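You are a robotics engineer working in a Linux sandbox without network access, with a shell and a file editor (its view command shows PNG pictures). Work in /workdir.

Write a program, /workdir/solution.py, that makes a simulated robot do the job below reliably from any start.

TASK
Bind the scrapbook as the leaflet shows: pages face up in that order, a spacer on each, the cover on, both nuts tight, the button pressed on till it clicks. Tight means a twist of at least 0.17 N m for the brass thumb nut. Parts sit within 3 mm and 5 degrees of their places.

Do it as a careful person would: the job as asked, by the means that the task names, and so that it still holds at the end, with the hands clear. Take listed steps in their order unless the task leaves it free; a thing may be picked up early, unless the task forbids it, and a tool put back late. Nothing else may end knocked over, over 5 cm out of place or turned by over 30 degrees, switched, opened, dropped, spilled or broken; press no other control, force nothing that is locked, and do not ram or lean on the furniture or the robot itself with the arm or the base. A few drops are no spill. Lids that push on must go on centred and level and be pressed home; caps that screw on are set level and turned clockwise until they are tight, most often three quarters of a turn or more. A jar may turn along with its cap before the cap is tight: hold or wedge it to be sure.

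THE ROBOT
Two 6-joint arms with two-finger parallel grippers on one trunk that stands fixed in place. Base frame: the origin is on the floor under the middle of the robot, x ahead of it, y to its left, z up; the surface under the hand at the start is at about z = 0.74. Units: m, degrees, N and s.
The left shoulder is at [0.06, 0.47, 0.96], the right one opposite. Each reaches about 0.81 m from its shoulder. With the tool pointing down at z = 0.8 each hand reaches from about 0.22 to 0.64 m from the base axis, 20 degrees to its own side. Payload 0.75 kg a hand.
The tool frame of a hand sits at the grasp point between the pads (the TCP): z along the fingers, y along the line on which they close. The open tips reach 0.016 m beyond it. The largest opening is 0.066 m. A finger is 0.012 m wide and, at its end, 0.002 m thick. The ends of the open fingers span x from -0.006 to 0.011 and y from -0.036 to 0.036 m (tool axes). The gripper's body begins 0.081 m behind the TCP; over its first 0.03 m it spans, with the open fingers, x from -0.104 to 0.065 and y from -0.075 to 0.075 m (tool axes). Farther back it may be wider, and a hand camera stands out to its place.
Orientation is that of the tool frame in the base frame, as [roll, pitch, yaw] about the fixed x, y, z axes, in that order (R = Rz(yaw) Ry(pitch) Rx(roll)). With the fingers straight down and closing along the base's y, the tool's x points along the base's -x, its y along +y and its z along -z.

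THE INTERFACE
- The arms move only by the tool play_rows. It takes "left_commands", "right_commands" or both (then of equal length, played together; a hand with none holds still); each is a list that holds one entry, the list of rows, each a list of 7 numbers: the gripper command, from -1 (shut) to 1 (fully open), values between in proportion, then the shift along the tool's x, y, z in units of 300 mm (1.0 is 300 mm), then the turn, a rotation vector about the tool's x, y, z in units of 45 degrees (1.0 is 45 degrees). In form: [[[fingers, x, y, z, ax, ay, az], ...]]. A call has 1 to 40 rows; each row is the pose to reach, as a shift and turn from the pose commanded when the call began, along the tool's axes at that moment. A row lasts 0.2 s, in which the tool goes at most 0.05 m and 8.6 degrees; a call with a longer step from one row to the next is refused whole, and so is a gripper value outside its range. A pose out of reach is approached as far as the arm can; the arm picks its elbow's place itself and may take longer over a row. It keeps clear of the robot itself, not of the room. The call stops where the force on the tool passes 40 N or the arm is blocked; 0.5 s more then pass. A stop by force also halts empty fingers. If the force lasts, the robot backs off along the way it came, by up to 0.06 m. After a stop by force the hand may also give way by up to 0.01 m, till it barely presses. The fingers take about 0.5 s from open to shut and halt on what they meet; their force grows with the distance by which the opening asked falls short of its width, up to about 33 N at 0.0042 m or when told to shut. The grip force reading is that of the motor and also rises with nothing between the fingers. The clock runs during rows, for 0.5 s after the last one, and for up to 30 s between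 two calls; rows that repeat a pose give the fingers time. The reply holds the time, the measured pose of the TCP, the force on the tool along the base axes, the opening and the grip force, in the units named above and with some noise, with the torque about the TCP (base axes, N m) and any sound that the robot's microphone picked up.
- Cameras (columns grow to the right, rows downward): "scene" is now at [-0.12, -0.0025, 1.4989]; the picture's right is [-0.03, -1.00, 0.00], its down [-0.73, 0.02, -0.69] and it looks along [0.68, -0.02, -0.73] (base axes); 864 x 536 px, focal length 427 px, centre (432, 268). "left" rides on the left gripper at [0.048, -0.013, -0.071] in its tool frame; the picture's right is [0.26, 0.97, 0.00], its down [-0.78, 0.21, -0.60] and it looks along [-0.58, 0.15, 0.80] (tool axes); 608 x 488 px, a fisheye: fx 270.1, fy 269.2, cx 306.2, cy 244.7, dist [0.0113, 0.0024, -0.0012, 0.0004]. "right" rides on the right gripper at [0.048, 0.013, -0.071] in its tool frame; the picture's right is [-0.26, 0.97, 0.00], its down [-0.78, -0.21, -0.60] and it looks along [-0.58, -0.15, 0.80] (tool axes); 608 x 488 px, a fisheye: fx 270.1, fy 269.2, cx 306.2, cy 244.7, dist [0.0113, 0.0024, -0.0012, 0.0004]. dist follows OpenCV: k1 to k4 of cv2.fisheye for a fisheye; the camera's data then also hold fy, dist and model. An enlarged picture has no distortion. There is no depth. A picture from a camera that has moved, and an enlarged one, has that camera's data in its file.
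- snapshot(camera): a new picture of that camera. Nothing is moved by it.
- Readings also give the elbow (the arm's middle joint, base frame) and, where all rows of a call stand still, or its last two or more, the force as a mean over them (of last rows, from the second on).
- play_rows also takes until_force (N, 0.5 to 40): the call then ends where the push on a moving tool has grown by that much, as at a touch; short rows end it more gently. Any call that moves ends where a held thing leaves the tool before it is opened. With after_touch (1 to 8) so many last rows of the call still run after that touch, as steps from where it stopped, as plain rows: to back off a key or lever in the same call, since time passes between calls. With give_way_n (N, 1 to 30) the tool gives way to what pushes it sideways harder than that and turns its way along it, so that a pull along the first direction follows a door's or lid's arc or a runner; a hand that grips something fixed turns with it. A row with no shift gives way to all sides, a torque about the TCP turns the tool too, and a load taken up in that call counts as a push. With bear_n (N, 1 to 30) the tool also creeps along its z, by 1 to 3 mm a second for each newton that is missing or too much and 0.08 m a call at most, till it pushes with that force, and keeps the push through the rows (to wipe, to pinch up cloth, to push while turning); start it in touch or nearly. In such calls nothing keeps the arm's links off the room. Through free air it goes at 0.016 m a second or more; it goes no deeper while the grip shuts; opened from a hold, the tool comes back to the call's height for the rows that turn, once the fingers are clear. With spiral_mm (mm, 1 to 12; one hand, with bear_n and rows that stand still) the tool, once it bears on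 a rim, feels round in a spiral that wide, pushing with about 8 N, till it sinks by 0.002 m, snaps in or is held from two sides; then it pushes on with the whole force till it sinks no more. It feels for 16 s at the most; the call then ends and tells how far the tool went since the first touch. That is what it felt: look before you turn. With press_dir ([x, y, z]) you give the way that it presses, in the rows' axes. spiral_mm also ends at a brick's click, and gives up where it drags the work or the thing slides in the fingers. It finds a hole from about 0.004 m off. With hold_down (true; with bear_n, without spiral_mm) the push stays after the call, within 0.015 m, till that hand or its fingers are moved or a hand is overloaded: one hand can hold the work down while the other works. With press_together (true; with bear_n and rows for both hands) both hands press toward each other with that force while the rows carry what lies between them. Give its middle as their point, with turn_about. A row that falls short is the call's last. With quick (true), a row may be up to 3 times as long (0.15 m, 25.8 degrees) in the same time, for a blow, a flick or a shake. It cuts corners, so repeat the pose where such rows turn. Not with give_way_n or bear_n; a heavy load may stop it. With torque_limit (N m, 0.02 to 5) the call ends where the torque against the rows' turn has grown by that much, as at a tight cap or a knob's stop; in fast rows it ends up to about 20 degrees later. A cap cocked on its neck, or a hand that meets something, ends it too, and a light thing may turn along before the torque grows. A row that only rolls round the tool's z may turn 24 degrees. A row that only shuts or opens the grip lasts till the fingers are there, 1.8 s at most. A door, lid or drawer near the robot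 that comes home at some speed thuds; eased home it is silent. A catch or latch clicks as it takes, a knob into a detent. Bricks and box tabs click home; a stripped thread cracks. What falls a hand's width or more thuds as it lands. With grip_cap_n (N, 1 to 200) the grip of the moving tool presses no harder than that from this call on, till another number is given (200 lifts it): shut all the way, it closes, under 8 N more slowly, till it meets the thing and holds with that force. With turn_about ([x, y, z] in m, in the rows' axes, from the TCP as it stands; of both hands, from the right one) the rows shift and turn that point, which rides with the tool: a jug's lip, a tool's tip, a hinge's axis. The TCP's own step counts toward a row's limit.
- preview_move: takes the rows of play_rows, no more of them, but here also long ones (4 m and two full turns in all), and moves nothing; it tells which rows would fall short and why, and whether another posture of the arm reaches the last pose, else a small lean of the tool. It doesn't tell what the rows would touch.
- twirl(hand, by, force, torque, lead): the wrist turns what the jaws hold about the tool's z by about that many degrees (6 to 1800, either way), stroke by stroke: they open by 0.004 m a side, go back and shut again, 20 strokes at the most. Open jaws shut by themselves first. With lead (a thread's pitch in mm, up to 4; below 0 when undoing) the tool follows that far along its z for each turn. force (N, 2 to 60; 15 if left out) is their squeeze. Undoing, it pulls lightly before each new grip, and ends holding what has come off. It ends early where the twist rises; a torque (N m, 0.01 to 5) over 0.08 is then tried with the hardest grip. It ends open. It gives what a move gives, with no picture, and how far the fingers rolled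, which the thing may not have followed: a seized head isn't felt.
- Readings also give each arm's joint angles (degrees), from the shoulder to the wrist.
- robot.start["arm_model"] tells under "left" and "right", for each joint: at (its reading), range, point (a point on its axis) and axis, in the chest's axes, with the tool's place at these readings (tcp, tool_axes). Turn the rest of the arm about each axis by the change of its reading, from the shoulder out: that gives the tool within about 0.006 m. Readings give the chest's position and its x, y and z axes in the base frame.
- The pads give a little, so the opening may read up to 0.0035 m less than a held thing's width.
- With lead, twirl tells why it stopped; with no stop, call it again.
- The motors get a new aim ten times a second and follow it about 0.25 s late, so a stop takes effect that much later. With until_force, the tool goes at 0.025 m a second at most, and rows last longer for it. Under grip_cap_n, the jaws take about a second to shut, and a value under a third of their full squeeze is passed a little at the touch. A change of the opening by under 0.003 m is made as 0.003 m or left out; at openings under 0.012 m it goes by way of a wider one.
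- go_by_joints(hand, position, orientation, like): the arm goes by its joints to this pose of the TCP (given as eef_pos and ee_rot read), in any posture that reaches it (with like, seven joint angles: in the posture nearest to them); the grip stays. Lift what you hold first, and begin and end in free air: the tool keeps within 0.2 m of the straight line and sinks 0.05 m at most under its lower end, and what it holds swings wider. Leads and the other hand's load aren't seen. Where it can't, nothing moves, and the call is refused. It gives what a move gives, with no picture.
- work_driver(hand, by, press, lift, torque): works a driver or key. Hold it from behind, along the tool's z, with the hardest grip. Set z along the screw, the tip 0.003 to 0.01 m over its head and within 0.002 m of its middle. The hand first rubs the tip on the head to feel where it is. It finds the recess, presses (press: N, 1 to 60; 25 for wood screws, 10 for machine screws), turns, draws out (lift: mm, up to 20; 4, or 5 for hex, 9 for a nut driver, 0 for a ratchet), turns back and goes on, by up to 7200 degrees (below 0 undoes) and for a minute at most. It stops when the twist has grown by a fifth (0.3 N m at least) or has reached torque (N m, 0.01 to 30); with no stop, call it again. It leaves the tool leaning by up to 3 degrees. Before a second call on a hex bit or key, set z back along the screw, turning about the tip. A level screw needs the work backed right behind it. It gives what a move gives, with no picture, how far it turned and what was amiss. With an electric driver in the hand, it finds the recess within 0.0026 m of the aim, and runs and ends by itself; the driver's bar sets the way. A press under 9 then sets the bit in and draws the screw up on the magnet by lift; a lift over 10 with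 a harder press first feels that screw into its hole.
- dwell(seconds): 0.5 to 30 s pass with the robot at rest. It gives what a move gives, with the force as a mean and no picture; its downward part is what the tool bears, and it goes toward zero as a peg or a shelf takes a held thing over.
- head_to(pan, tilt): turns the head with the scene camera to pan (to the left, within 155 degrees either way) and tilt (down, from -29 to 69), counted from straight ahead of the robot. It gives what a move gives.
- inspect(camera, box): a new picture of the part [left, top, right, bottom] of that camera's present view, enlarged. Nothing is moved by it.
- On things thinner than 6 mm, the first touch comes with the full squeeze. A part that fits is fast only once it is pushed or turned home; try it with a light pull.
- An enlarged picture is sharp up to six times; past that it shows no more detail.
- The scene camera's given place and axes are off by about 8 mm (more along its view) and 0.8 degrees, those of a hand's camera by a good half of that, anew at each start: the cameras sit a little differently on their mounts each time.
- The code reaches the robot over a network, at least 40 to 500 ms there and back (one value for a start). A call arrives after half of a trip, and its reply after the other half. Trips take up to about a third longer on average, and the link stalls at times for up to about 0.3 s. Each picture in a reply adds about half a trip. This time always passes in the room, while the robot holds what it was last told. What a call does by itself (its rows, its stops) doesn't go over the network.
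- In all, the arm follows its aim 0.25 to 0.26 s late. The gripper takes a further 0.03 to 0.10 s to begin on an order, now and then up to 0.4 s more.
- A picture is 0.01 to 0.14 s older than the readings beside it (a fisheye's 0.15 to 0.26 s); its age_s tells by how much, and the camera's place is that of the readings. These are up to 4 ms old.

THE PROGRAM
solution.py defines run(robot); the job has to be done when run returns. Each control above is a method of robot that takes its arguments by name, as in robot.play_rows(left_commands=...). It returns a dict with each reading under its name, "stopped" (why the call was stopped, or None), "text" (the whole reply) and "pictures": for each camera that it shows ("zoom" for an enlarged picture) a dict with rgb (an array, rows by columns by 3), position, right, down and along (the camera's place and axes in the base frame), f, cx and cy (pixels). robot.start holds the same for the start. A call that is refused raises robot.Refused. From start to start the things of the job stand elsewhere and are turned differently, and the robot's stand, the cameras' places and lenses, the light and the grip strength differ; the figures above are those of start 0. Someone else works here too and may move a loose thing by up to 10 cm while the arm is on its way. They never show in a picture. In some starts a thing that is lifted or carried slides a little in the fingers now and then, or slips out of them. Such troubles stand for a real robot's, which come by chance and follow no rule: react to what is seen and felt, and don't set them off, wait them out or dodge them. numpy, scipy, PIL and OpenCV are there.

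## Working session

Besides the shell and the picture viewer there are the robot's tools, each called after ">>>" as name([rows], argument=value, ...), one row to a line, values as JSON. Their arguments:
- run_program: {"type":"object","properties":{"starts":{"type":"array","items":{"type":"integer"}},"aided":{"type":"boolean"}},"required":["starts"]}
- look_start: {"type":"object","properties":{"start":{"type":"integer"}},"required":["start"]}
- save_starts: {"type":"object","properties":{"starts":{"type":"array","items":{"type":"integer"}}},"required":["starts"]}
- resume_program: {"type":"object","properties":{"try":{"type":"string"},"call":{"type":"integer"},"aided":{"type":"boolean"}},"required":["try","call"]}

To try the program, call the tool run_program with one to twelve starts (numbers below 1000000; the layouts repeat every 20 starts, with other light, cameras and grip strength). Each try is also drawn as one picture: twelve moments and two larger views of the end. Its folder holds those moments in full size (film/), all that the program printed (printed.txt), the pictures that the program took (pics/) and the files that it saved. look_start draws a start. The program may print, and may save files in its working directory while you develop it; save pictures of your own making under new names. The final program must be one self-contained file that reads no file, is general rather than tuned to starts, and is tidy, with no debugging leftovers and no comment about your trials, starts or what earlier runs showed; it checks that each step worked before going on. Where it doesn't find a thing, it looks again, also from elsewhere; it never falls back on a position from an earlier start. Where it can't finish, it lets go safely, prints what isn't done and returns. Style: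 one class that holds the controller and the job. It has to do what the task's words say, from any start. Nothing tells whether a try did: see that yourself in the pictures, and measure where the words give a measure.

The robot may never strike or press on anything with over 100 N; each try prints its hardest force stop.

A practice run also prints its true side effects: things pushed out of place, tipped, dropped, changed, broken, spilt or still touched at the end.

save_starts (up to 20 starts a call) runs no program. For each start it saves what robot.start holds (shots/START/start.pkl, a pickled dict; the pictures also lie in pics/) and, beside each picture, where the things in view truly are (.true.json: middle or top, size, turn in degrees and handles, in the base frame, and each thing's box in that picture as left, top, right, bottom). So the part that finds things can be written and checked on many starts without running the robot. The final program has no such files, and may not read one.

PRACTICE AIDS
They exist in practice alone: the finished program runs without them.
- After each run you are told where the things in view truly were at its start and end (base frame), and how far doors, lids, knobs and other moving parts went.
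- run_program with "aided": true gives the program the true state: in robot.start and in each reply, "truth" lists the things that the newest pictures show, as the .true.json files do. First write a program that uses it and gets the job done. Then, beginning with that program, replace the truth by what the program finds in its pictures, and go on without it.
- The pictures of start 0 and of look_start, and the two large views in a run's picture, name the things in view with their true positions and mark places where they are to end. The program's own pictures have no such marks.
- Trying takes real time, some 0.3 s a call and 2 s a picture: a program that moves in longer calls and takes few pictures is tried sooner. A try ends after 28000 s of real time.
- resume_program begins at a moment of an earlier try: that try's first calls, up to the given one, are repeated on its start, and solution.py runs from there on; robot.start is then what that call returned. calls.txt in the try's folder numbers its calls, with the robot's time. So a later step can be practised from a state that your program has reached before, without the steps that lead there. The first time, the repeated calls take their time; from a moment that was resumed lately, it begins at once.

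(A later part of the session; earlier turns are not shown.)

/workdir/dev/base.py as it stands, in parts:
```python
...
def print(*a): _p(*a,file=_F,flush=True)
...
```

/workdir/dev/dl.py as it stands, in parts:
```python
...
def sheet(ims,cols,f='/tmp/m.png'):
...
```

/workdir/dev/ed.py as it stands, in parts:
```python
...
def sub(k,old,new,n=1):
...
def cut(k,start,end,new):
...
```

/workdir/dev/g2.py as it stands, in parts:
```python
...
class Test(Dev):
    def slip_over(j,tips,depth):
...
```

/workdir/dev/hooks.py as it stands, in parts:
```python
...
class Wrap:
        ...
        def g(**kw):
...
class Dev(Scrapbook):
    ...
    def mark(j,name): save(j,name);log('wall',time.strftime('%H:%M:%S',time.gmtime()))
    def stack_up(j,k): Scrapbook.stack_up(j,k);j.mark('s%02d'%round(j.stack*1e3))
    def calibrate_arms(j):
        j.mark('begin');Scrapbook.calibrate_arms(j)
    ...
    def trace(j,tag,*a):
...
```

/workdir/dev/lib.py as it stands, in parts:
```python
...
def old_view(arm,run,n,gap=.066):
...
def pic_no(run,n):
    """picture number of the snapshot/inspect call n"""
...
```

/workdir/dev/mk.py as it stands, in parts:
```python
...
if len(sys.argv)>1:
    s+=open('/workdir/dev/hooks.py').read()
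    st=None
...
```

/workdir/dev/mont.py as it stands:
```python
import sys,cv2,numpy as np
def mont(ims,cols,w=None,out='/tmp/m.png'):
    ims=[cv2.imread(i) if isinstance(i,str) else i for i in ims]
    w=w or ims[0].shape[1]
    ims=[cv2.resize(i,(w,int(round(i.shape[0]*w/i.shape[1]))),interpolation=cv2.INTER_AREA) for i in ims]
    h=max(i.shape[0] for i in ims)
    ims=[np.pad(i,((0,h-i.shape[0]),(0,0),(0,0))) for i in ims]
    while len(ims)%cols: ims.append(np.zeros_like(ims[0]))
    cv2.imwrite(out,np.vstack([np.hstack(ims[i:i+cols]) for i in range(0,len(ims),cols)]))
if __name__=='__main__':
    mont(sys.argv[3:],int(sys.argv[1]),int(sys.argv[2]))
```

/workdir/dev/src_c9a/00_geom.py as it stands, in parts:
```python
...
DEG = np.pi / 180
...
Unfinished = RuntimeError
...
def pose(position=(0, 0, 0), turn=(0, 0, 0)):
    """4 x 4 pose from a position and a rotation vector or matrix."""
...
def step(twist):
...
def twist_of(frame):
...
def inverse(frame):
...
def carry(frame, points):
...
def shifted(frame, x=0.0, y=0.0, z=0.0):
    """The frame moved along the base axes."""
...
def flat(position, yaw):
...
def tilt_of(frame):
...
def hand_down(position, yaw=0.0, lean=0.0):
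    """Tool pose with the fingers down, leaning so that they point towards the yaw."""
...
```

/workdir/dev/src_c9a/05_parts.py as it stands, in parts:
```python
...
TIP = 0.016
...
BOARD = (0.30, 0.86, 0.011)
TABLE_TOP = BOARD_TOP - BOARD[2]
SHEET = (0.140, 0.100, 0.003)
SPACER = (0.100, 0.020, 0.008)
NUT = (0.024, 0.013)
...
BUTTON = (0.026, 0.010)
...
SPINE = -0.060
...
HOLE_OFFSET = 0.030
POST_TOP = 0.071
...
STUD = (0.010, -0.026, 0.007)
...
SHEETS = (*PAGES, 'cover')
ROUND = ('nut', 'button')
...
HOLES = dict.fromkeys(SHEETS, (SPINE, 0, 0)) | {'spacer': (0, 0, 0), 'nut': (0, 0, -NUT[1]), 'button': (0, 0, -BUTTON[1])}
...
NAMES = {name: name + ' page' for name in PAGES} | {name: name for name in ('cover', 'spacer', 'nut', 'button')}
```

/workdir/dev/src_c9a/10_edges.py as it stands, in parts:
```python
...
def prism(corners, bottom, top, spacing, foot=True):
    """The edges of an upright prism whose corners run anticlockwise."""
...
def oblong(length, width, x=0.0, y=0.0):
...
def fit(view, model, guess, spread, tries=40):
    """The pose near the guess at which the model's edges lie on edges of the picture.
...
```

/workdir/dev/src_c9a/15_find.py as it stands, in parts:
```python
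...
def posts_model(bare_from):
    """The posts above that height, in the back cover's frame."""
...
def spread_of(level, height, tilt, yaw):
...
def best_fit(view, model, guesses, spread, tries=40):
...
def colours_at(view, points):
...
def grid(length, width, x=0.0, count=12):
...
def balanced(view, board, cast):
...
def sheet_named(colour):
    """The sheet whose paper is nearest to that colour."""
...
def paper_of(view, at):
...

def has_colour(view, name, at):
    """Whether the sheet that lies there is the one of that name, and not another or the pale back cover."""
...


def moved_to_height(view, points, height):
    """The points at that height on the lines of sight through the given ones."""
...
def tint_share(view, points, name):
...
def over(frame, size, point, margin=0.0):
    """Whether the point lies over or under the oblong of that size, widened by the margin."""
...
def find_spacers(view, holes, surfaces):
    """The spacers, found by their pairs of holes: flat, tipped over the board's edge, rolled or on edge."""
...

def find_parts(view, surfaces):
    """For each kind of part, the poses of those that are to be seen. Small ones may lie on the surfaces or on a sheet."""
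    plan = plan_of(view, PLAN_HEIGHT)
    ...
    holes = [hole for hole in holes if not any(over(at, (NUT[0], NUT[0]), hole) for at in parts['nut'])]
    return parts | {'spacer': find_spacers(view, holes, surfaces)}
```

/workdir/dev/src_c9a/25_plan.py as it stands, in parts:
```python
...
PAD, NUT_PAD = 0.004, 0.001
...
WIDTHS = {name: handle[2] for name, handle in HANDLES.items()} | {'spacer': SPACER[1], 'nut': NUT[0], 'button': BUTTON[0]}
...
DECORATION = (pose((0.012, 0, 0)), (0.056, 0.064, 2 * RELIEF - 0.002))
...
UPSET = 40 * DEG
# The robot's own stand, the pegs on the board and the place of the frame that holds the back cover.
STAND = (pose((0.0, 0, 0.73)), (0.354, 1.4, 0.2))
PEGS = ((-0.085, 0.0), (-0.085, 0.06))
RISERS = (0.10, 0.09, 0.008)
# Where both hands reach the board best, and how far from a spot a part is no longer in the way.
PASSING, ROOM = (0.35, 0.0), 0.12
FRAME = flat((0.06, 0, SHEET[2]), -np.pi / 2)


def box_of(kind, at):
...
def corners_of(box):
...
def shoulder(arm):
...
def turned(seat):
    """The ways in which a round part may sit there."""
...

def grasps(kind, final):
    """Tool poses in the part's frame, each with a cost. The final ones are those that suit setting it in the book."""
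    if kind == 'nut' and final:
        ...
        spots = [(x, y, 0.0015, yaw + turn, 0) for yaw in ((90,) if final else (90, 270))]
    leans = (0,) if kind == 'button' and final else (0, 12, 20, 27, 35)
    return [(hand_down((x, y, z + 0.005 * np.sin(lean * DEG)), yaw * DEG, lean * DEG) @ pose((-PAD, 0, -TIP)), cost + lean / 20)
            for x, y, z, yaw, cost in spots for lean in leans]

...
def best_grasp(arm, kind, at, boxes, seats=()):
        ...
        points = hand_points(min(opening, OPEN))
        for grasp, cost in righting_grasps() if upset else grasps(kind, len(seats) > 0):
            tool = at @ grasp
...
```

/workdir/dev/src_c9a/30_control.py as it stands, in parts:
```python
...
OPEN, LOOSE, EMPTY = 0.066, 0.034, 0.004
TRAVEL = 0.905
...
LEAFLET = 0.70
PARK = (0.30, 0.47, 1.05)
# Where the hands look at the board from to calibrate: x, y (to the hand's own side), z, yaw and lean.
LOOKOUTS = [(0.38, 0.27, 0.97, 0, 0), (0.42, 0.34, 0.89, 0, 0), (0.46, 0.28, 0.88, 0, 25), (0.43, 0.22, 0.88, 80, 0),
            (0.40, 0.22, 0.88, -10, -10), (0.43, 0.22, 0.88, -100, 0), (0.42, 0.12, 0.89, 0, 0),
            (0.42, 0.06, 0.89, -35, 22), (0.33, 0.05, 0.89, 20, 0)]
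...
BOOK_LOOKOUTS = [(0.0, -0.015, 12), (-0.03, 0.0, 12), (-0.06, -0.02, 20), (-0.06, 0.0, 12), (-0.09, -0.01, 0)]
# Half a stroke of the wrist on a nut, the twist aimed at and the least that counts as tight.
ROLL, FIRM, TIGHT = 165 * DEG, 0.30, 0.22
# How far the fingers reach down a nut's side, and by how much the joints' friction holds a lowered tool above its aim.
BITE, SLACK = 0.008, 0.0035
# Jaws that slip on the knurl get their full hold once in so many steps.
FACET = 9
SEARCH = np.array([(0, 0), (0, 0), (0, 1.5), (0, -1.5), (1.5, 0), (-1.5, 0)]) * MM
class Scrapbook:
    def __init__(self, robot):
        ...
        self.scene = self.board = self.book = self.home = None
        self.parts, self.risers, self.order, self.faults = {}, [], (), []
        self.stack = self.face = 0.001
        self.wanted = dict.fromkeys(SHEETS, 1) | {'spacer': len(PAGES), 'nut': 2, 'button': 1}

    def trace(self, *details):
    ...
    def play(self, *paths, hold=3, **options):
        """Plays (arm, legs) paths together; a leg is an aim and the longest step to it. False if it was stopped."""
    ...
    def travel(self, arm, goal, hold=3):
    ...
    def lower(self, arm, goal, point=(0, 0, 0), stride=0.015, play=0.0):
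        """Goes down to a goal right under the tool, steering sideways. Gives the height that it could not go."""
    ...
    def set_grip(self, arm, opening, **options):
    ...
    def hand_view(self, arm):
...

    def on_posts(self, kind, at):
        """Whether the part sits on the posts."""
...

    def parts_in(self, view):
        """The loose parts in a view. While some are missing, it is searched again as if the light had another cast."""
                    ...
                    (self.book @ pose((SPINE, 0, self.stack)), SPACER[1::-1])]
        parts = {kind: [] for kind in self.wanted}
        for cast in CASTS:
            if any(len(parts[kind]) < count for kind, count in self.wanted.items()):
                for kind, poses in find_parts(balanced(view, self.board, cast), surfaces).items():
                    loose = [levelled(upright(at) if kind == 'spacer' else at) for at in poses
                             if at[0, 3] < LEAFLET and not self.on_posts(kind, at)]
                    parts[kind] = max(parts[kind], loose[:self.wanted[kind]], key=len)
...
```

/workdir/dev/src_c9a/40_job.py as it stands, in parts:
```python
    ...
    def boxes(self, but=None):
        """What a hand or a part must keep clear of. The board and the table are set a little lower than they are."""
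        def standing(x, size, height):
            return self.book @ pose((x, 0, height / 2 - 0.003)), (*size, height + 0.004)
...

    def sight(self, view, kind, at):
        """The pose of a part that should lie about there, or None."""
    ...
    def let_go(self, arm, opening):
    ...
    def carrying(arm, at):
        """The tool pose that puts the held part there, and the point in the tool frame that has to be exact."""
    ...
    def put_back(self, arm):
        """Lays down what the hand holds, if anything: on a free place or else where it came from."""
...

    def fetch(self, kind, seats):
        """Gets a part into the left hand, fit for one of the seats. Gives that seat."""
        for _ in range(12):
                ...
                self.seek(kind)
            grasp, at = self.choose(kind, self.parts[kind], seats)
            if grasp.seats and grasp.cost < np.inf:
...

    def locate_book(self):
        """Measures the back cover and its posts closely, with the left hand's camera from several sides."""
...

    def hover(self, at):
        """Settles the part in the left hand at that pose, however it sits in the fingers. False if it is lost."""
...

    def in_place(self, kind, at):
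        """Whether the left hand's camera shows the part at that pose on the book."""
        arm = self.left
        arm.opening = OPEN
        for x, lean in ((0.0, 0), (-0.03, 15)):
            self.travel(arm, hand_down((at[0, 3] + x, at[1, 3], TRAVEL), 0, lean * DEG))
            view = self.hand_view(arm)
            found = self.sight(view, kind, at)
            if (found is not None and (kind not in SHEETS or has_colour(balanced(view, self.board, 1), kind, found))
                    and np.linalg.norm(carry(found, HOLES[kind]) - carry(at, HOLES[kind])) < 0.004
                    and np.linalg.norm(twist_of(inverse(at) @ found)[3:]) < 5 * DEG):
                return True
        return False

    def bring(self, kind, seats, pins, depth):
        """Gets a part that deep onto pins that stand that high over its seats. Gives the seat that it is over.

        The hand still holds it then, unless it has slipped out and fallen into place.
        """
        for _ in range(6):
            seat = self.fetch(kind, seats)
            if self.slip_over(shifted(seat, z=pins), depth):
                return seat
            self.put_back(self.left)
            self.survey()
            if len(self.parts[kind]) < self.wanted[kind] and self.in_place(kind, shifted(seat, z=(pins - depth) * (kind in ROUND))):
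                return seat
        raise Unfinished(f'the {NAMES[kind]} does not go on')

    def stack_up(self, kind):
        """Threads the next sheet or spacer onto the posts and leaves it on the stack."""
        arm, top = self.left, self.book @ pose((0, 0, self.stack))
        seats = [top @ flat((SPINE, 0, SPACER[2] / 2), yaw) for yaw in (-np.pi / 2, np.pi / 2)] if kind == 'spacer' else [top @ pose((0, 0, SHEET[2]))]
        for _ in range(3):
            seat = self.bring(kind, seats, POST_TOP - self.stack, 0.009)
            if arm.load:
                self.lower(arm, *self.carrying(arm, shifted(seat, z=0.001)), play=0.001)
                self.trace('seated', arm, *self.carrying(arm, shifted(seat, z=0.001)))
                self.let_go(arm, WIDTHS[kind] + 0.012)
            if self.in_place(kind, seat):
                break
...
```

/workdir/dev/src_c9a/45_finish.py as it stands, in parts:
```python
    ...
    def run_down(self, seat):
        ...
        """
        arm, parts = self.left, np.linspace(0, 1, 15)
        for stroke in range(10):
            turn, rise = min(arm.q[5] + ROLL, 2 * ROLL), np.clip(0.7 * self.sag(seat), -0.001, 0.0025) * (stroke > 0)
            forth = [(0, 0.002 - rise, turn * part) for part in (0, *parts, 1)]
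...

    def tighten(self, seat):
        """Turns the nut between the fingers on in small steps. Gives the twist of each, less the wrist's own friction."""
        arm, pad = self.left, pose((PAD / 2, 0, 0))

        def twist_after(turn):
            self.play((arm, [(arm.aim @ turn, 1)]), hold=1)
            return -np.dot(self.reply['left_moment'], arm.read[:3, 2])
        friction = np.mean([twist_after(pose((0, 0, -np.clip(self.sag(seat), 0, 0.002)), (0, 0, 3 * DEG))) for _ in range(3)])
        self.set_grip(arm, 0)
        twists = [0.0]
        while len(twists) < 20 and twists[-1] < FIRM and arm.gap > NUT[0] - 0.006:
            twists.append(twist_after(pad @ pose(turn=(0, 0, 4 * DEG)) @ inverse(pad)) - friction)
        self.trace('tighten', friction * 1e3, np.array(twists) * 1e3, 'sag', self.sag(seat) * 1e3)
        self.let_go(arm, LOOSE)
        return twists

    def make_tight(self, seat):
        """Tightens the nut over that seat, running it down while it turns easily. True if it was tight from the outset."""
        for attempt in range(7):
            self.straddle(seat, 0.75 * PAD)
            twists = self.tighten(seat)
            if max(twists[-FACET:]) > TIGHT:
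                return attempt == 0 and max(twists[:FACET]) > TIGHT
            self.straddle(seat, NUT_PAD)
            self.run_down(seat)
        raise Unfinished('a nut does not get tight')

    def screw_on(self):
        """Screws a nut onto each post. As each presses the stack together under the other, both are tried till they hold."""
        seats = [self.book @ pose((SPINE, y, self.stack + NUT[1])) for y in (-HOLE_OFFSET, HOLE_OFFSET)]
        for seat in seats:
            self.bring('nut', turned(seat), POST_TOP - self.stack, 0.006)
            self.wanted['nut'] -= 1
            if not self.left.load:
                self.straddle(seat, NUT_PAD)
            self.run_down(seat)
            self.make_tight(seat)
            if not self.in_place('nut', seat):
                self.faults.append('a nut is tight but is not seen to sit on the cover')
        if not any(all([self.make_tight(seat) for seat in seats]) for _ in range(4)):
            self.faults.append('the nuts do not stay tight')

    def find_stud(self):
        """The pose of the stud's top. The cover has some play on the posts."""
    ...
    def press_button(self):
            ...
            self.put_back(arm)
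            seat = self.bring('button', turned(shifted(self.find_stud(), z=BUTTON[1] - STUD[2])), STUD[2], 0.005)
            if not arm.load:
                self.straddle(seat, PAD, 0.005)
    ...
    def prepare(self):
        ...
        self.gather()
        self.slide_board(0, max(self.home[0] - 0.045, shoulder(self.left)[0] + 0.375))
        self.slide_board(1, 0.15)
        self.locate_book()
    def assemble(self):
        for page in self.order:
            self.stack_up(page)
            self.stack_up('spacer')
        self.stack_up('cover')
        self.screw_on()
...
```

```bash
cd /workdir; cat > dev/v27.py <<'E'
"""in_place views: posts check and false positives"""
exec(open('/workdir/dev/lib.py').read())
from multiprocessing import Pool
import os
def one(f):
    run=os.path.dirname(f);n,d=pickle.load(open(f,'rb'));j=Scrapbook.__new__(Scrapbook);vars(j).update(d)
    k=pic_no(run,n)[0]
    if k is None or not os.path.exists(f'{run}/pics/{k:03d}_left.png'): return None
    v,t=old_view(j.left,run,k);s=j.stack;mm=round(s*1e3);spacer=mm in(12,23,34,45,56)
    p=fit(v,posts_model(s+.001),j.book,spread_of(2,.3,.2,1),100)
    sp=j.book@pose((SPINE,0,0));sh=np.linalg.norm((carry(p.at,(SPINE,0,.06))-carry(j.book,(SPINE,0,.06)))[:2])
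    q=fit(v,posts_model(s+.001),shifted(j.book,y=.012),spread_of(2,.3,.2,1),100)
    seat=j.book@flat((SPINE,0,s+(-.004 if spacer else .004)),np.pi/2)
    b=balanced(v,j.board,1);fo=j.sight(v,'spacer',seat);ok=fo is not None and np.linalg.norm(fo[:3,3]-seat[:3,3])<.004
    pts=carry(seat,grid(.036,.012)+(0,0,.004));col=np.median(colours_at(b,pts),axis=0)
    nut=[j.sight(v,'nut',j.book@pose((SPINE,y,s+NUT[1]+.006))) is not None for y in(-.03,.03)] if mm==59 else None
    return f,mm,spacer,p.share,p.count,sh*1e3,q.share,ok,tint_share(b,pts,'spacer'),col,nut
F=sorted(glob.glob('runs/03[568]_*/s??.ckpt'))
R=[r for r in Pool(12).map(one,F) if r];pickle.dump(R,open('/tmp/v27.pkl','wb'))
for mm in sorted({r[1] for r in R}):
    A=[r for r in R if r[1]==mm];g=lambda i:np.array([r[i] for r in A],float)
    print(mm,len(A),'posts share',np.percentile(g(3),[0,10,50]),'n',g(4).min(),'shift',np.percentile(g(5),[50,90,100]),'wrong',np.percentile(g(6),[50,90,100]),'spacer ok',int(g(7).sum()),'tint',np.percentile(g(8),[0,10,50,90,100]),np.median(g(9),axis=0),sum(any(r[10]) for r in A if r[10]))
E
nproc; time python3 dev/v27.py
```

```text
2
4 36 posts share [0.83 0.89 0.95] n 132.0 shift [1.04 1.58 1.71] wrong [0.7  0.78 0.8 ] spacer ok 7 tint [0. 0. 0. 0. 0.] [55.32 92.13 47.34] 0
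12 35 posts share [0.57 0.83 0.9 ] n 73.0 shift [2.52 4.85 8.99] wrong [0.46 0.66 0.76] spacer ok 35 tint [0.98 1.   1.   1.   1.  ] [155.88 119.83  78.72] 0
15 33 posts share [0.76 0.84 0.91] n 106.0 shift [0.93 1.46 2.26] wrong [0.62 0.69 0.72] spacer ok 13 tint [0.   0.   0.   0.08 0.08] [129.97  47.32  45.02] 0
23 33 posts share [0.49 0.72 0.88] n 56.0 shift [2.82 4.58 8.53] wrong [0.39 0.56 0.59] spacer ok 33 tint [1. 1. 1. 1. 1.] [157.22 121.88  79.6 ] 0
26 27 posts share [0.76 0.85 0.91] n 63.0 shift [0.82 1.21 1.62] wrong [0.58 0.67 0.69] spacer ok 2 tint [0. 0. 0. 0. 0.] [ 50.06  61.19 102.31] 0
34 26 posts share [0.44 0.55 0.86] n 39.0 shift [1.72 4.87 5.67] wrong [0.36 0.48 0.77] spacer ok 26 tint [1. 1. 1. 1. 1.] [156.21 120.1   79.12] 0
37 26 posts share [0.91 0.92 0.95] n 67.0 shift [0.43 0.73 1.03] wrong [0.44 0.5  0.62] spacer ok 1 tint [0.   0.   0.01 0.08 0.11] [150.2  119.43  37.92] 0
45 26 posts share [0.33 0.49 0.85] n 20.0 shift [1.4  3.74 8.29] wrong [0.38 0.5  0.81] spacer ok 26 tint [1. 1. 1. 1. 1.] [145.19 110.96  72.91] 0
48 24 posts share [0.81 0.86 0.92] n 35.0 shift [0.5  0.95 1.23] wrong [0.33 0.44 0.49] spacer ok 2 tint [0.   0.   0.03 0.06 0.15] [148.53  86.72  97.05] 0
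56 23 posts share [0.79 0.86 0.93] n 13.0 shift [1.19 2.33 2.9 ] wrong [0.39 0.61 0.93] spacer ok 23 tint [1. 1. 1. 1. 1.] [133.36 100.41  66.31] 0
59 22 posts share [0. 0. 1.] n 0.0 shift [0.32 1.05 2.14] wrong [0.   0.12 0.19] spacer ok 0 tint [0.01 0.02 0.04 0.09 0.16] [47.08 43.61 39.23] 0
real	0m18.380s
user	0m31.212s
sys	0m3.568s
```

```bash
cd /workdir; cat > dev/moved.py <<'E'
import json,glob,re,numpy as np
for run in sorted(glob.glob('runs/03[4-8]_*')):
    L=open(run+'/out.txt').read()
    ev=[(int(m[1]),m[2],m[3]) for m in re.finditer(r'(\d+)\s+sight (\w+) sh (0\.[0-5]\d)',L)]+[(int(m[1]),m[2],'missed') for m in re.finditer(r'(\d+)\s+missed (\w+)',L)]
    if ev: print(run[5:],ev[:8])
E
python3 dev/moved.py; cat runs/035_start62/printed.txt | head -20
```

```text
035_start66 [(693, 'stud', '0.55')]
036_start86 [(287, 'spacer', '0.00')]
036_start88 [(349, 'nut', '0.56'), (356, 'nut', '0.53'), (526, 'button', '0.36'), (534, 'button', '0.28')]
036_start89 [(289, 'spacer', '0.00')]
036_start95 [(369, 'button', '0.35'), (377, 'button', '0.34'), (385, 'button', '0.38'), (393, 'button', '0.38'), (402, 'button', '0.35'), (410, 'button', '0.36'), (420, 'button', '0.31'), (428, 'button', '0.34')]
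036_start99 [(475, 'cover', '0.38'), (564, 'cover', '0.37'), (572, 'cover', '0.36'), (580, 'cover', '0.36'), (588, 'cover', '0.37'), (596, 'cover', '0.36'), (604, 'cover', '0.33'), (612, 'cover', '0.39')]
038_start100 [(50, 'spacer', '0.11')]
038_start101 [(451, 'spacer', '0.38'), (458, 'spacer', '0.39'), (682, 'yellow', '0.47')]
038_start111 [(764, 'nut', '0.25'), (1008, 'nut', '0.34'), (1010, 'nut', '0.18')]
The scrapbook is bound.
```

```bash
cd /workdir; cat > dev/moved.py <<'E'
"""things that jumped while no hand was near: compare truth between consecutive surveys"""
import json,glob,re,numpy as np
for run in sorted(glob.glob('runs/03[5-8]_*')):
    try: TR=[(n,T) for n,t,T in map(json.loads,open(run+'/truth.txt'))]
    except Exception: continue
    prev=None;out=[]
    for n,T in TR:
        if prev:
            b0=[x for x in prev if 'board' in x['name']];b1=[x for x in T if 'board' in x['name']]
            if b0 and b1 and np.linalg.norm(np.subtract(b0[0]['centre'],b1[0]['centre']))<.002:
                for x in T:
                    same=[y for y in prev if y['name']==x['name']];now=[y for y in T if y['name']==x['name']]
                    if len(same)==len(now) and x['centre'][2]<(.79 if 'back' in x['name'] else .766):
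                        d=min(same,key=lambda y:np.linalg.norm(np.subtract(y['centre'],x['centre'])));dd=np.subtract(x['centre'],d['centre'])
                        gone=[y for y in same if min(np.linalg.norm(np.subtract(y['centre'],z['centre'])) for z in now)>.015]
                        if np.linalg.norm(dd)>.015 and gone and abs(gone[0]['centre'][2]-x['centre'][2])<.012 and np.linalg.norm(np.subtract(gone[0]['centre'],x['centre']))<.12: out.append((n,x['name'][:8],np.round(np.subtract(x['centre'],gone[0]['centre'])*1e3).tolist()))
        prev=T
    if out: print(run[5:],out[:5])
E
python3 dev/moved.py
```

```text
035_start73 [(613, 'orange c', [-18.0, 0.0, 0.0])]
036_start86 [(202, 'spacer s', [39.0, 60.0, -7.0]), (281, 'spacer s', [44.0, -79.0, 0.0]), (302, 'spacer s', [38.0, 79.0, -10.0]), (530, 'black fr', [71.0, 68.0, -1.0])]
036_start88 [(335, 'orange c', [88.0, 21.0, -10.0])]
036_start89 [(287, 'spacer s', [52.0, -8.0, 0.0])]
036_start95 [(533, 'brass th', [7.0, 32.0, -8.0])]
036_start99 [(471, 'black fr', [29.0, -7.0, 0.0])]
038_start100 [(47, 'spacer s', [52.0, 58.0, 0.0])]
038_start102 [(751, 'green le', [-39.0, -42.0, -2.0]), (751, 'spacer s', [-33.0, -53.0, -4.0]), (751, 'orange c', [-37.0, -25.0, 0.0])]
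038_start111 [(327, 'yellow h', [-17.0, -3.0, -11.0]), (803, 'green le', [-14.0, -13.0, -7.0]), (838, 'green le', [-35.0, 81.0, -1.0]), (1033, 'green le', [12.0, -57.0, 0.0]), (1065, 'green le', [35.0, -5.0, 0.0])]
```

```bash
cd /workdir; python3 - <<'E'
import glob,re,numpy as np,collections
C=collections.Counter();D=collections.defaultdict(list)
for run in sorted(glob.glob('runs/03[5-8]_*')):
    L=open(run+'/out.txt').read().split('\n')
    for i,l in enumerate(L):
        if ' seated ' in l:
            S=[]
            for m in L[i+1:]:
                if ' sight ' in m: S.append(m)
                elif 'STOP' in m or 'HEARD' in m or 'behind' in m: continue
                else: break
            C[len(S),'survey' in m]+=1
            if S:
                f=re.search(r'sight (\w+) sh (\S+) n (\d+).*d \[(.*?)\] \[(.*?)\]',S[0]);D[f[1]].append([float(f[2]),np.linalg.norm(np.array(f[4].split(),float)),np.linalg.norm(np.array(f[5].split(),float))])
            if len(S)>1 and run[-3:] not in('101','103'): print(run,*[s[:120] for s in S],sep='\n   ')
print(C)
for k,v in D.items(): v=np.array(v);print(k,len(v),np.percentile(v[:,0],[0,5]).round(2),np.percentile(v[:,1],[50,95,100]).round(1),np.percentile(v[:,2],[50,95,100]).round(1))
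E
```

```text
Counter({(1, False): 299, (2, True): 15})
green 33 [0.89 0.9 ] [0.9 1.7 2. ] [0.3 0.7 1.1]
spacer 148 [0.83 0.86] [ 1.   1.8 14.6] [0.7 1.7 2.9]
red 36 [0.86 0.89] [1.1 4.6 6.4] [0.3 2.6 6.7]
blue 27 [0.89 0.9 ] [0.9 1.4 4.4] [0.2 0.7 0.9]
yellow 28 [0.92 0.92] [ 1.1  9.5 10.5] [0.4 5.1 5.4]
pink 20 [0.92 0.92] [0.9 1.6 1.8] [0.3 0.6 0.7]
cover 22 [0.85 0.88] [1.7 2.1 2.2] [0.6 0.9 1.1]
```

```bash
cd /workdir; PYTHONPATH=dev python3 - <<'E'
from ed import *
# ---- plan
sub('25','''def grasps(kind, final):
    """Tool poses in the part's frame, each with a cost. The final ones are those that suit setting it in the book."""''',
'''def grasps(kind, final, steep=False):
    """Tool poses in the part's frame, each with a cost. The final ones are those that suit setting it in the book."""''')
sub('25','''    leans = (0,) if kind == 'button' and final else (0, 12, 20, 27, 35)
    return [(hand_down((x, y, z + 0.005 * np.sin(lean * DEG)), yaw * DEG, lean * DEG) @ pose((-PAD, 0, -TIP)), cost + lean / 20)
            for x, y, z, yaw, cost in spots for lean in leans]''',
'''    leans = (0,) if kind == 'button' and final else (0, 12, 20, 27, 35) + (-15, -30, -45) * (steep and not final)
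    return [(hand_down((x, y, z + 0.005 * abs(np.sin(lean * DEG))), yaw * DEG, lean * DEG) @ pose((-PAD, 0, -TIP)),
             cost + abs(lean) / 20) for x, y, z, yaw, cost in spots for lean in leans]''')
sub('25','''grasps(kind, len(seats) > 0):''','''grasps(kind, len(seats) > 0, kind not in ROUND and tilt_of(at) > 15 * DEG):''')
# ---- find
sub('15','''    return parts | {'spacer': find_spacers(view, holes, surfaces)}''','''    return parts | {'spacer': find_spacers(view, holes, surfaces + [tips])}''')
sub('15','''def find_parts(view, surfaces):
    """For each kind of part, the poses of those that are to be seen. Small ones may lie on the surfaces or on a sheet."""''',
'''def find_parts(view, surfaces, tips):
    """For each kind of part, the poses of those that are to be seen.

    Small ones may lie on the surfaces or on a sheet, and a spacer on the posts' tips as well.
    """''')
# ---- control
sub('30','''# Half a stroke of the wrist on a nut, the twist aimed at and the least that counts as tight.
ROLL, FIRM, TIGHT = 165 * DEG, 0.30, 0.22''','''# Half a stroke of the wrist on a nut, the twist aimed at and the least that counts as tight.
ROLL, FIRM, TIGHT = 165 * DEG, 0.30, 0.21
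# How far above its seat a part stays that has yet to be screwed or pressed on.
PERCH = dict.fromkeys(NAMES, 0.0) | {'nut': 0.006, 'button': 0.002}''')
sub('30','FACET = 9','FACET = 10')
sub('30','''        self.parts, self.risers, self.order, self.faults = {}, [], (), []
        self.stack = self.face = 0.001
''','''        self.parts, self.risers, self.order, self.faults = {}, [], (), []
        # In the book's frame: the height of the stack and of its top sheet, and the small parts fitted on that sheet.
        self.stack, self.face, self.fitted = 0.001, 0.0, []
''')
cut('30','    def on_posts(self','    def parts_in(','''    def is_fitted(self, view, kind, at):
        """Whether the part seen there is in line of sight with a fitted one. Its distance cannot be told so well."""
        middles = [box_of(name, self.book @ seat)[0][:3, 3] for name, seat in self.fitted if name == kind]
        return any(np.linalg.norm(moved_to_height(view, box_of(kind, at)[0][:3, 3], middle[2]) - middle) < 0.012 for middle in middles)

''')
sub('30','''        parts = {kind: [] for kind in self.wanted}
''','''        tips = self.book @ pose((SPINE, 0, POST_TOP)), (0.008, 0.02)
        parts = {kind: [] for kind in self.wanted}
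''')
sub('30','cast), surfaces).items()','cast), surfaces, tips).items()')
sub('30','not self.on_posts(kind, at)','not self.is_fitted(view, kind, at)')
# ---- job
cut('40','        def standing(x, size, height):','    def sight(','''        def standing(x, y, size, height):
            return self.book @ pose((x, y, height / 2 - 0.003)), (*size, height + 0.004)
        parts = [(kind, at) for kind, poses in self.parts.items() for at in poses if at is not but]
        parts += [(kind, self.book @ seat) for kind, seat in self.fitted]
        sheets = [at for kind, at in parts if kind in SHEETS] + [self.book @ pose((0, 0, self.face))] * (self.face > 0)
        boxes = [STAND, (pose((0.5, 0, TABLE_TOP - 0.053)), (1, 2, 0.1)), (self.board @ pose((0, 0, -0.0085)), BOARD),
                 standing(0, 0, RAILS, 0.001), standing(0, 0, SHEET[:2], self.face)]
        boxes += [standing(SPINE, y, (0.01, 0.01), POST_TOP) for y in (-HOLE_OFFSET, HOLE_OFFSET)]
        boxes += [(self.board @ pose((*peg, 0.004)), (0.005, 0.005, 0.008)) for peg in PEGS]
        return boxes + [box_of(*part) for part in parts] + [(at @ DECORATION[0], DECORATION[1]) for at in sheets]

''')
sub('25','''# The robot's own stand, the pegs on the board and the place of the frame that holds the back cover.''','''# The robot's own stand, the pegs on the board and the room taken by a pair of risers and by the rails round the book.''')
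sub('25','''RISERS = (0.10, 0.09, 0.008)
''','''RISERS, RAILS = (0.10, 0.09, 0.008), (0.162, 0.122)
# Where on the board the rails hold the back cover.
FRAME = flat((0.06, 0, SHEET[2]), -np.pi / 2)
''')
sub('25','''PASSING, ROOM = (0.35, 0.0), 0.12
FRAME = flat((0.06, 0, SHEET[2]), -np.pi / 2)
''','''PASSING, ROOM = (0.35, 0.0), 0.12
''')
sub('40','''    def fetch(self, kind, seats):
        """Gets a part into the left hand, fit for one of the seats. Gives that seat."""''','''    def fallen(self, kind):
        """The loose parts of that kind that lie on the book or against it."""
        return [at for at in self.parts[kind] if over(self.book, SHEET, corners_of(box_of(kind, at)), 0.015).any()]

    def fetch(self, kind, seats):
        """Gets a part into the left hand, fit for one of the seats; a fallen one first. Gives that seat."""''')
sub('40','grasp, at = self.choose(kind, self.parts[kind], seats)','grasp, at = self.choose(kind, self.fallen(kind) or self.parts[kind], seats)')
cut('40','    def locate_book(self):','    def hover(','''    def measure_book(self):
        """The book's pose, from looks at its posts and its top sheet with the left hand's camera; None if it is not seen."""
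        arm, found, posts = self.left, [], pose((SPINE, 0, (self.stack + POST_TOP) / 2))
        model = np.vstack([posts_model(self.stack + 0.001), prism(oblong(*SHEET[:2]), self.face, self.face, 0.006, foot=False)])
        arm.opening = OPEN
        for x, y, lean in BOOK_LOOKOUTS:
            self.travel(arm, self.book @ hand_down((x, y, POST_TOP + 0.045), np.pi / 2, lean * DEG))
            view = self.hand_view(arm)
            seen = fit(view, model, self.book, spread_of(2, 1, 0.3, 1), 100)
            if seen.share < 0.8:
                guesses = [self.book @ pose(shift) for shift in grid(0.024, 0.024, count=3)]
                other = best_fit(view, model, guesses, spread_of(5, 2, 1.5, 3), 100)
                seen = other if other.share > seen.share + 0.08 else seen
            self.trace('posts', view, model, self.book, seen)
            if seen.share > 0.7:
                found.append(twist_of(inverse(self.book @ posts) @ seen.at @ posts))
        return self.book @ posts @ step(np.median(found, axis=0) * (1, 1, 1, 0, 0, 1)) @ inverse(posts) if len(found) > 1 else None

    def locate_book(self):
        book = self.measure_book()
        if book is None:
            raise Unfinished('the back cover with its posts is not to be seen')
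        self.book = book

    def take_stock(self):
        """After a mishap, finds the loose parts anew and, if none lies on the book, looks whether that has been moved."""
        self.survey()
        book = None if any(map(self.fallen, self.parts)) else self.measure_book()
        if book is not None and np.linalg.norm(carry(book, HOLES['cover']) - carry(self.book, HOLES['cover'])) > 0.0025:
            self.trace('book moved', twist_of(inverse(self.book) @ book) * 1e3)
            self.book = book

''')
cut('40','    def in_place(self','','''    def in_place(self, kind, at):
        """Whether the left hand's camera shows the part at that pose on the book."""
        arm = self.left
        arm.opening = OPEN
        for x, lean in ((0.0, 0), (-0.03, 15)):
            self.travel(arm, hand_down((at[0, 3] + x, at[1, 3], TRAVEL), 0, lean * DEG))
            view = self.hand_view(arm)
            found = self.sight(view, kind, at)
            if (found is not None and has_colour(balanced(view, self.board, 1), kind, found)
                    and np.linalg.norm(carry(found, HOLES[kind]) - carry(at, HOLES[kind])) < 0.004
                    and np.linalg.norm(twist_of(inverse(at) @ found)[3:]) < 5 * DEG):
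                return True
        return False

    def bring(self, kind, seats, pins):
        """Gets a part onto pins that stand that high over its seats in the book's frame. Gives the seat that it is over.

        The hand still holds it then, unless it has slipped out and fallen into place.
        """
        arm = self.left
        for _ in range(6):
            seat = self.fetch(kind, [self.book @ seat for seat in seats])
            if self.slip_over(shifted(seat, z=pins), min(0.009, pins - PERCH[kind])):
                return seat
            if not arm.load and self.in_place(kind, shifted(seat, z=PERCH[kind])):
                return seat
            self.put_back(arm)
            self.take_stock()
        raise Unfinished(f'the {NAMES[kind]} does not go on')

    def thread(self, kind, seats):
        """Leaves a part on the posts, as far down as it goes by itself, and makes sure that it is there."""
        arm = self.left
        for _ in range(3):
            rest = shifted(self.bring(kind, seats, POST_TOP - self.stack), z=PERCH[kind])
            if not arm.load:
                return
            self.lower(arm, *self.carrying(arm, shifted(rest, z=0.001)), play=0.001)
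            self.trace('seated', arm, *self.carrying(arm, shifted(rest, z=0.001)))
            self.let_go(arm, WIDTHS[kind] + 0.012)
            if self.in_place(kind, rest):
                return
            self.take_stock()
        raise Unfinished(f'the {NAMES[kind]} does not stay on the posts')

    def add_sheet(self, name):
        self.thread(name, [pose((0, 0, self.stack + SHEET[2]))])
        self.stack = self.face = self.stack + SHEET[2]
        self.fitted = []
        self.wanted[name] -= 1

    def add_spacer(self):
        seats = [flat((SPINE, 0, self.stack + SPACER[2] / 2), yaw) for yaw in (-np.pi / 2, np.pi / 2)]
        self.thread('spacer', seats)
        self.stack += SPACER[2]
        self.fitted = [('spacer', seats[0])]
        self.wanted['spacer'] -= 1
''')
cut('15','def has_colour(','def moved_to_height(','''def has_colour(view, kind, at):
    """Whether what lies there has the colour of that kind of part, and not that of another or of the pale back cover."""
    if kind not in SHEETS:
        return kind in ROUND or tint_share(view, carry(at, grid(0.036, 0.012) + (0, 0, SPACER[2] / 2)), kind) > 0.5
    colour = paper_of(view, at)
    return sheet_named(colour) == kind and (kind == 'cover' or colour.min() < 0.69 * colour.max() or colour[0] > 1.3 * colour[1])


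''')
# ---- finish
cut('45','    def tighten(self','    def find_stud(','''    def tighten(self, seat):
        """Turns the nut in that seat on in small steps, till the twist is firm or the jaws have had their full hold.

        True if it is tight then. The wrist's own friction is measured first, with the jaws open.
        """
        arm, pad = self.left, pose((PAD / 2, 0, 0))

        def twist_after(turn):
            self.play((arm, [(arm.aim @ turn, 1)]), hold=1)
            return -np.dot(self.reply['left_moment'], arm.read[:3, 2])
        self.straddle(seat, 0.75 * PAD)
        friction = np.mean([twist_after(pose((0, 0, -np.clip(self.sag(seat), 0, 0.002)), (0, 0, 3 * DEG))) for _ in range(3)])
        self.set_grip(arm, 0)
        if arm.gap < NUT[0] - 0.006:
            self.let_go(arm, LOOSE)
            raise Unfinished('a nut is no longer where it was put')
        twists = [0.0]
        while len(twists) <= FACET and twists[-1] < FIRM:
            twists.append(twist_after(pad @ pose(turn=(0, 0, 4 * DEG)) @ inverse(pad)) - friction)
        self.trace('tighten', friction * 1e3, np.array(twists) * 1e3, 'sag', self.sag(seat) * 1e3)
        self.let_go(arm, LOOSE)
        return twists[-1] >= FIRM or sorted(twists)[-2] > TIGHT

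    def screw_down(self, seat):
        for _ in range(5):
            self.run_down(seat)
            if self.tighten(seat):
                break

    def screw_on(self):
        """Screws a nut onto each post. As each presses the stack together under the other, both are tried till they hold."""
        for y in (-HOLE_OFFSET, HOLE_OFFSET):
            seat = pose((SPINE, y, self.stack + NUT[1]))
            self.thread('nut', turned(seat))
            self.fitted.append(('nut', seat))
            self.wanted['nut'] -= 1
            self.screw_down(self.book @ seat)
        seats = [self.book @ seat for _, seat in self.fitted]
        for _ in range(4):
            slack = [seat for seat in seats if not self.tighten(seat)]
            if not slack:
                break
            for seat in slack:
                self.screw_down(seat)
        else:
            self.faults.append('the nuts do not stay tight')
        if not all(self.in_place('nut', seat) for seat in seats):
            self.faults.append('a nut is not seen to sit on the cover')

''')
sub('45','''        arm, parts = self.left, np.linspace(0, 1, 15)
''','''        arm, parts = self.left, np.linspace(0, 1, 15)
        self.straddle(seat, NUT_PAD)
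''')
sub('45','''            seat = self.bring('button', turned(shifted(self.find_stud(), z=BUTTON[1] - STUD[2])), STUD[2], 0.005)
''','''            seat = inverse(self.book) @ shifted(self.find_stud(), z=BUTTON[1] - STUD[2])
            seat = self.bring('button', turned(seat), STUD[2])
''')
sub('45','''            self.stack_up(page)
            self.stack_up('spacer')
        self.stack_up('cover')''','''            self.add_sheet(page)
            self.add_spacer()
        self.add_sheet('cover')''')
sub('45','''        self.slide_board(0, max(self.home[0] - 0.045, shoulder(self.left)[0] + 0.375))
        self.slide_board(1, 0.15)''','''        self.slide_board(0, max(self.home[0] - LEEWAY, shoulder(self.left)[0] + WORKPLACE[0]))
        self.slide_board(1, WORKPLACE[1])''')
sub('30','''PARK = (0.30, 0.47, 1.05)
''','''PARK = (0.30, 0.47, 1.05)
# The board's middle during the work (x from the shoulders on), and how far it may be drawn towards the robot for that.
WORKPLACE, LEEWAY = (0.375, 0.15), 0.045
''')
sub('dev/hooks.py','''    def stack_up(j,k): Scrapbook.stack_up(j,k);j.mark('s%02d'%round(j.stack*1e3))
''','''    def add_sheet(j,k): Scrapbook.add_sheet(j,k);j.mark('s%02d'%round(j.stack*1e3))
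    def add_spacer(j): Scrapbook.add_spacer(j);j.mark('s%02d'%round(j.stack*1e3))
''')
E
grep -n "on_posts\|stack_up\|make_tight\|find_parts" src/*.py dev/v12.py dev/v22.py dev/v23.py dev/v25.py dev/f2.py; cat dev/f2.py; cat src/10_edges.py | sed -n 1,189p
```

```text
src/15_find.py:330:def find_parts(view, surfaces, tips):
src/30_control.py:223:                for kind, poses in find_parts(balanced(view, self.board, cast), surfaces, tips).items():
def run(robot):
    j=Dev(Wrap(robot));j.bind();j.mark('end');log(j.faults)


# ---------------------------------------------------------------- pictures

def new_view(picture, frame, rgb=None):
    """A picture with its lens and its camera's pose. `clear` marks the pixels that show the work."""
    rgb = picture['rgb'] if rgb is None else rgb
    smooth = cv2.GaussianBlur(rgb.astype(np.float32), (0, 0), 0.6)
    clear = np.zeros(rgb.shape[:2], np.uint8)
    clear[3:-3, 3:-3] = 1
    return Record(frame=frame, rgb=smooth, colour=smooth @ CONTRAST, clear=clear, dist=picture.get('dist'),
                  focal=np.array([picture['f'], picture.get('fy', picture['f'])]),
                  centre=np.array([picture['cx'], picture['cy']]) - 0.5)


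def project(view, points):
    local = carry(inverse(view.frame), points)
    if view.dist is None:
        return local[:, :2] / np.maximum(local[:, 2:], 1e-3) * view.focal + view.centre
    radius = np.hypot(local[:, 0], local[:, 1]) + 1e-9
    angle = np.arctan2(radius, local[:, 2])
    bent = angle * np.polyval([*view.dist[::-1], 1], angle ** 2)
    return local[:, :2] * (bent / radius)[:, None] * view.focal + view.centre


def sample(image, pixels, mode=cv2.INTER_LINEAR):
    pixels = np.asarray(pixels, np.float32)
    return cv2.remap(image, pixels[..., 0], pixels[..., 1], mode)


def shown(view, points):
    """Which of the points lie in a clear part of the picture."""
    return sample(view.clear, project(view, points)[:, None], cv2.INTER_NEAREST)[:, 0] > 0


def hide(view, corners):
    """Marks what lies behind the convex body with these corners as not clear."""
    if view.dist is not None:
        parts = np.linspace(0, 1, 9)[:, None, None]
        corners = (corners * parts + np.roll(corners, 1, axis=0) * (1 - parts)).reshape(-1, 3)
    cv2.fillConvexPoly(view.clear, cv2.convexHull(np.rint(project(view, corners)).astype(np.int32)), 0)


def hide_fingers(view, tool, gap):
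    """Marks the fingers, whatever is dark right beside them and the lens's dark corners as not clear."""
    for side in (-1, 1):
        slices = np.array([[(x, side * (gap / 2 + y), TIP - height)
                            for x, y in [(back, 0), (front, 0), (front, thick), (back, thick)]]
                           for height, back, front, thick in FINGER])
        for lower, upper in zip(slices, slices[1:]):
            for part in np.linspace(0, 0.75, 4):
                hide(view, carry(tool, np.vstack([lower * (1 - k) + upper * k for k in (part, part + 0.25)])))
    beside = cv2.erode(view.clear, disc(14)) == 0
    beside[:20] = False
    view.clear[beside & (view.rgb.max(axis=2) < 60)] = 0
    rows, columns = np.indices(view.clear.shape)
    view.clear[np.hypot(columns - view.centre[0], rows - view.centre[1]) > 299] = 0
    view.clear = cv2.erode(view.clear, disc(2))


def disc(radius):
    return cv2.getStructuringElement(cv2.MORPH_ELLIPSE, (2 * radius + 1, 2 * radius + 1))


def tinted(rgb, tint):
    """Where the colours have the tint: hue, hue tolerance, saturation range and brightness range."""
    hue, spread, saturation, brightness = tint
    h, s, v = np.moveaxis(cv2.cvtColor(rgb, cv2.COLOR_RGB2HSV), -1, 0)
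    return ((np.abs(wrapped(h - hue, 360)) <= spread) & (s >= saturation[0]) & (s <= saturation[1])
            & (v >= brightness[0]) & (v <= brightness[1]))


# ---------------------------------------------------------------- edge models
# A model has a row for each point on an edge: the point, the edge's direction, the normals of the
# two faces that meet there and, for the outline of a round side, its offset from the axis.

def edge(start, end, face, other, spacing, bulge=0.0):
    start, end = np.array(start, float), np.array(end, float)
    length = np.linalg.norm(end - start)
    count = max(1, round(length / spacing))
    return np.array([[*(start + (end - start) * (k + 0.5) / count), *(end - start) / length, *face, *other, bulge]
                     for k in range(count)])


def prism(corners, bottom, top, spacing, foot=True):
    """The edges of an upright prism whose corners run anticlockwise."""
    edges = []
    for a, b in zip(corners, np.roll(corners, -1, axis=0)):
        side = np.r_[b[1] - a[1], a[0] - b[0], 0] / np.linalg.norm(np.subtract(b, a))
        edges.append(edge((*a, top), (*b, top), side, (0, 0, 1), spacing))
        if foot:
            edges.append(edge((*a, bottom), (*b, bottom), side, (0, 0, -1), 2 * spacing))
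    return np.vstack(edges)


def oblong(length, width, x=0.0, y=0.0):
    return np.array([(1, 1), (-1, 1), (-1, -1), (1, -1)]) * (length / 2, width / 2) + (x, y)


def circle(radius, count, x=0.0, y=0.0):
    angles = np.arange(count) * 2 * np.pi / count
    return radius * np.c_[np.cos(angles), np.sin(angles)] + (x, y)


def rim(radius, centre, count=16, up=1, outer=False):
    """A round edge in a level face: of a hole or, if outer, of a round side."""
    return np.array([[*(np.r_[x, y, 0] * radius + centre), -y, x, 0, 0, 0, up, *((x, y, 0) if outer else (0, 0, up)), 0]
                     for x, y in circle(1, count)])


def rod(radius, x, y, bottom, top, spacing):
    return np.vstack([edge((x, y, bottom), (x, y, top), (0, 0, 0), (0, 0, 0), spacing, side * radius)
                      for side in (-1, 1)])


def placed(model, frame):
    turned = (model[:, :12].reshape(-1, 4, 3) @ frame[:3, :3].T).reshape(-1, 12)
    turned[:, :3] += frame[:3, 3]
    return np.c_[turned, model[:, 12]]


def visible_edges(view, model, at):
    """Points (in the model's frame) of the edges in sight, and the normals to them in the picture."""
    sight = carry(inverse(at), view.frame[:3, 3]) - model[:, :3]
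    sight /= np.linalg.norm(sight, axis=1)[:, None]
    across = np.cross(model[:, 3:6], sight)
    slant = np.linalg.norm(across, axis=1)
    points = model[:, :3] + across * (model[:, 12] / (slant + 1e-9))[:, None]
    facing = (np.einsum('nfk,nk->nf', model[:, 6:12].reshape(-1, 2, 3), sight) > 0.02).any(axis=1)
    seen = (facing | (model[:, 12] != 0)) & (slant > 0.1) & shown(view, carry(at, points))
    points = points[seen]
    along = project(view, carry(at, points + 1e-4 * model[seen, 3:6])) - project(view, carry(at, points))
    along /= np.linalg.norm(along, axis=1)[:, None]
    return points, np.c_[along[:, 1], -along[:, 0]]


def edges_near(view, pixels, normals, reach):
    """Offsets along the normals and strengths of the strongest edges within reach of each pixel."""
    offsets = np.arange(-reach - 1, reach + 1.1, 0.5 if reach < 8 else 1.0)
    lines = pixels[:, None] + offsets[:, None] * normals[:, None]
    along = np.c_[-normals[:, 1], normals[:, 0]][:, None]
    change = sum(sample(view.colour, lines + k * along + 0.6 * normals[:, None])
                 - sample(view.colour, lines + k * along - 0.6 * normals[:, None]) for k in (-1.3, 0, 1.3))
    slope = np.linalg.norm(change, axis=2) / 3.6 * sample(view.clear, lines, cv2.INTER_NEAREST)
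    before, here, after = slope[:, :-2], slope[:, 1:-1], slope[:, 2:]
    peaks = np.where((here > before) & (here >= after) & (before > 0) & (after > 0), here, 0)
    exact = offsets[1:-1] + (offsets[1] - offsets[0]) * (after - before) / (2 * (2 * here - before - after) + 1e-6)
    best = np.argsort(-peaks, axis=1)[:, :3 + reach // 5]
    strength = np.take_along_axis(peaks, best, axis=1)
    return np.take_along_axis(exact, best, axis=1), strength ** 2 / (strength ** 2 + FAINT ** 2)


def fit(view, model, guess, spread, tries=40):
    """The pose near the guess at which the model's edges lie on edges of the picture.

    The spread is the guess's uncertainty: six deviations in the model's frame or a matrix of such twists.
    The result has the pose, the share of the edges that were found, their number and the information on the pose.
    """
    basis = np.diag(spread) if np.ndim(spread) == 1 else np.asarray(spread)
    state = np.zeros(basis.shape[1])
    for stage in range(3):
        at = guess @ step(basis @ state)
        points, normals = visible_edges(view, model, at)
        if len(points) < 12:
            return Record(at=guess, share=0.0, count=0, information=np.zeros((6, 6)))
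        pixels = project(view, carry(at, points))
        slopes = np.array([((project(view, carry(at @ step(1e-4 * unit), points)) - pixels) * normals).sum(axis=1)
                           for unit in np.eye(6)]).T / 1e-4
        jacobian = slopes @ basis
        wide = np.percentile(np.linalg.norm(jacobian, axis=1), 80)
        reach = int(np.clip(2.5 * wide, 4, 60)) if stage == 0 else 4
        offsets, strengths = edges_near(view, pixels, normals, reach)
        offsets += (jacobian @ state)[:, None]
        states = np.random.default_rng(0).normal(size=(tries if stage == 0 else 1, len(state)))
        states[0] = state
        weight = min(0.5, 60 / len(points))
        for blur in np.r_[np.geomspace(max(reach / 6, 1.0), 0.6, 9), 0.6, 0.6]:
            misses = offsets - (states @ jacobian.T)[..., None]
            pulls = strengths * np.exp(-0.5 * np.minimum((misses / blur) ** 2, 50))
            found = pulls.sum(axis=2)
            trust = weight / blur ** 2 / (found + 0.15)
            curvature = (jacobian.T * (trust * found)[:, None]) @ jacobian + np.eye(len(state))
            pull = (trust * (pulls * misses).sum(axis=2)) @ jacobian - states
            states += np.linalg.solve(curvature, pull[..., None])[..., 0]
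        best = np.argmax(weight * np.log(found + 0.15).sum(axis=1) - 0.5 * (states ** 2).sum(axis=1))
        state = states[best]
    hits = ((np.abs(misses[best]) < 1.0) & (strengths > 0.3)).any(axis=1)
    return Record(at=guess @ step(basis @ state), share=hits.mean(), count=int(hits.sum()),
                  information=(slopes.T * (trust * found)[best]) @ slopes)
```

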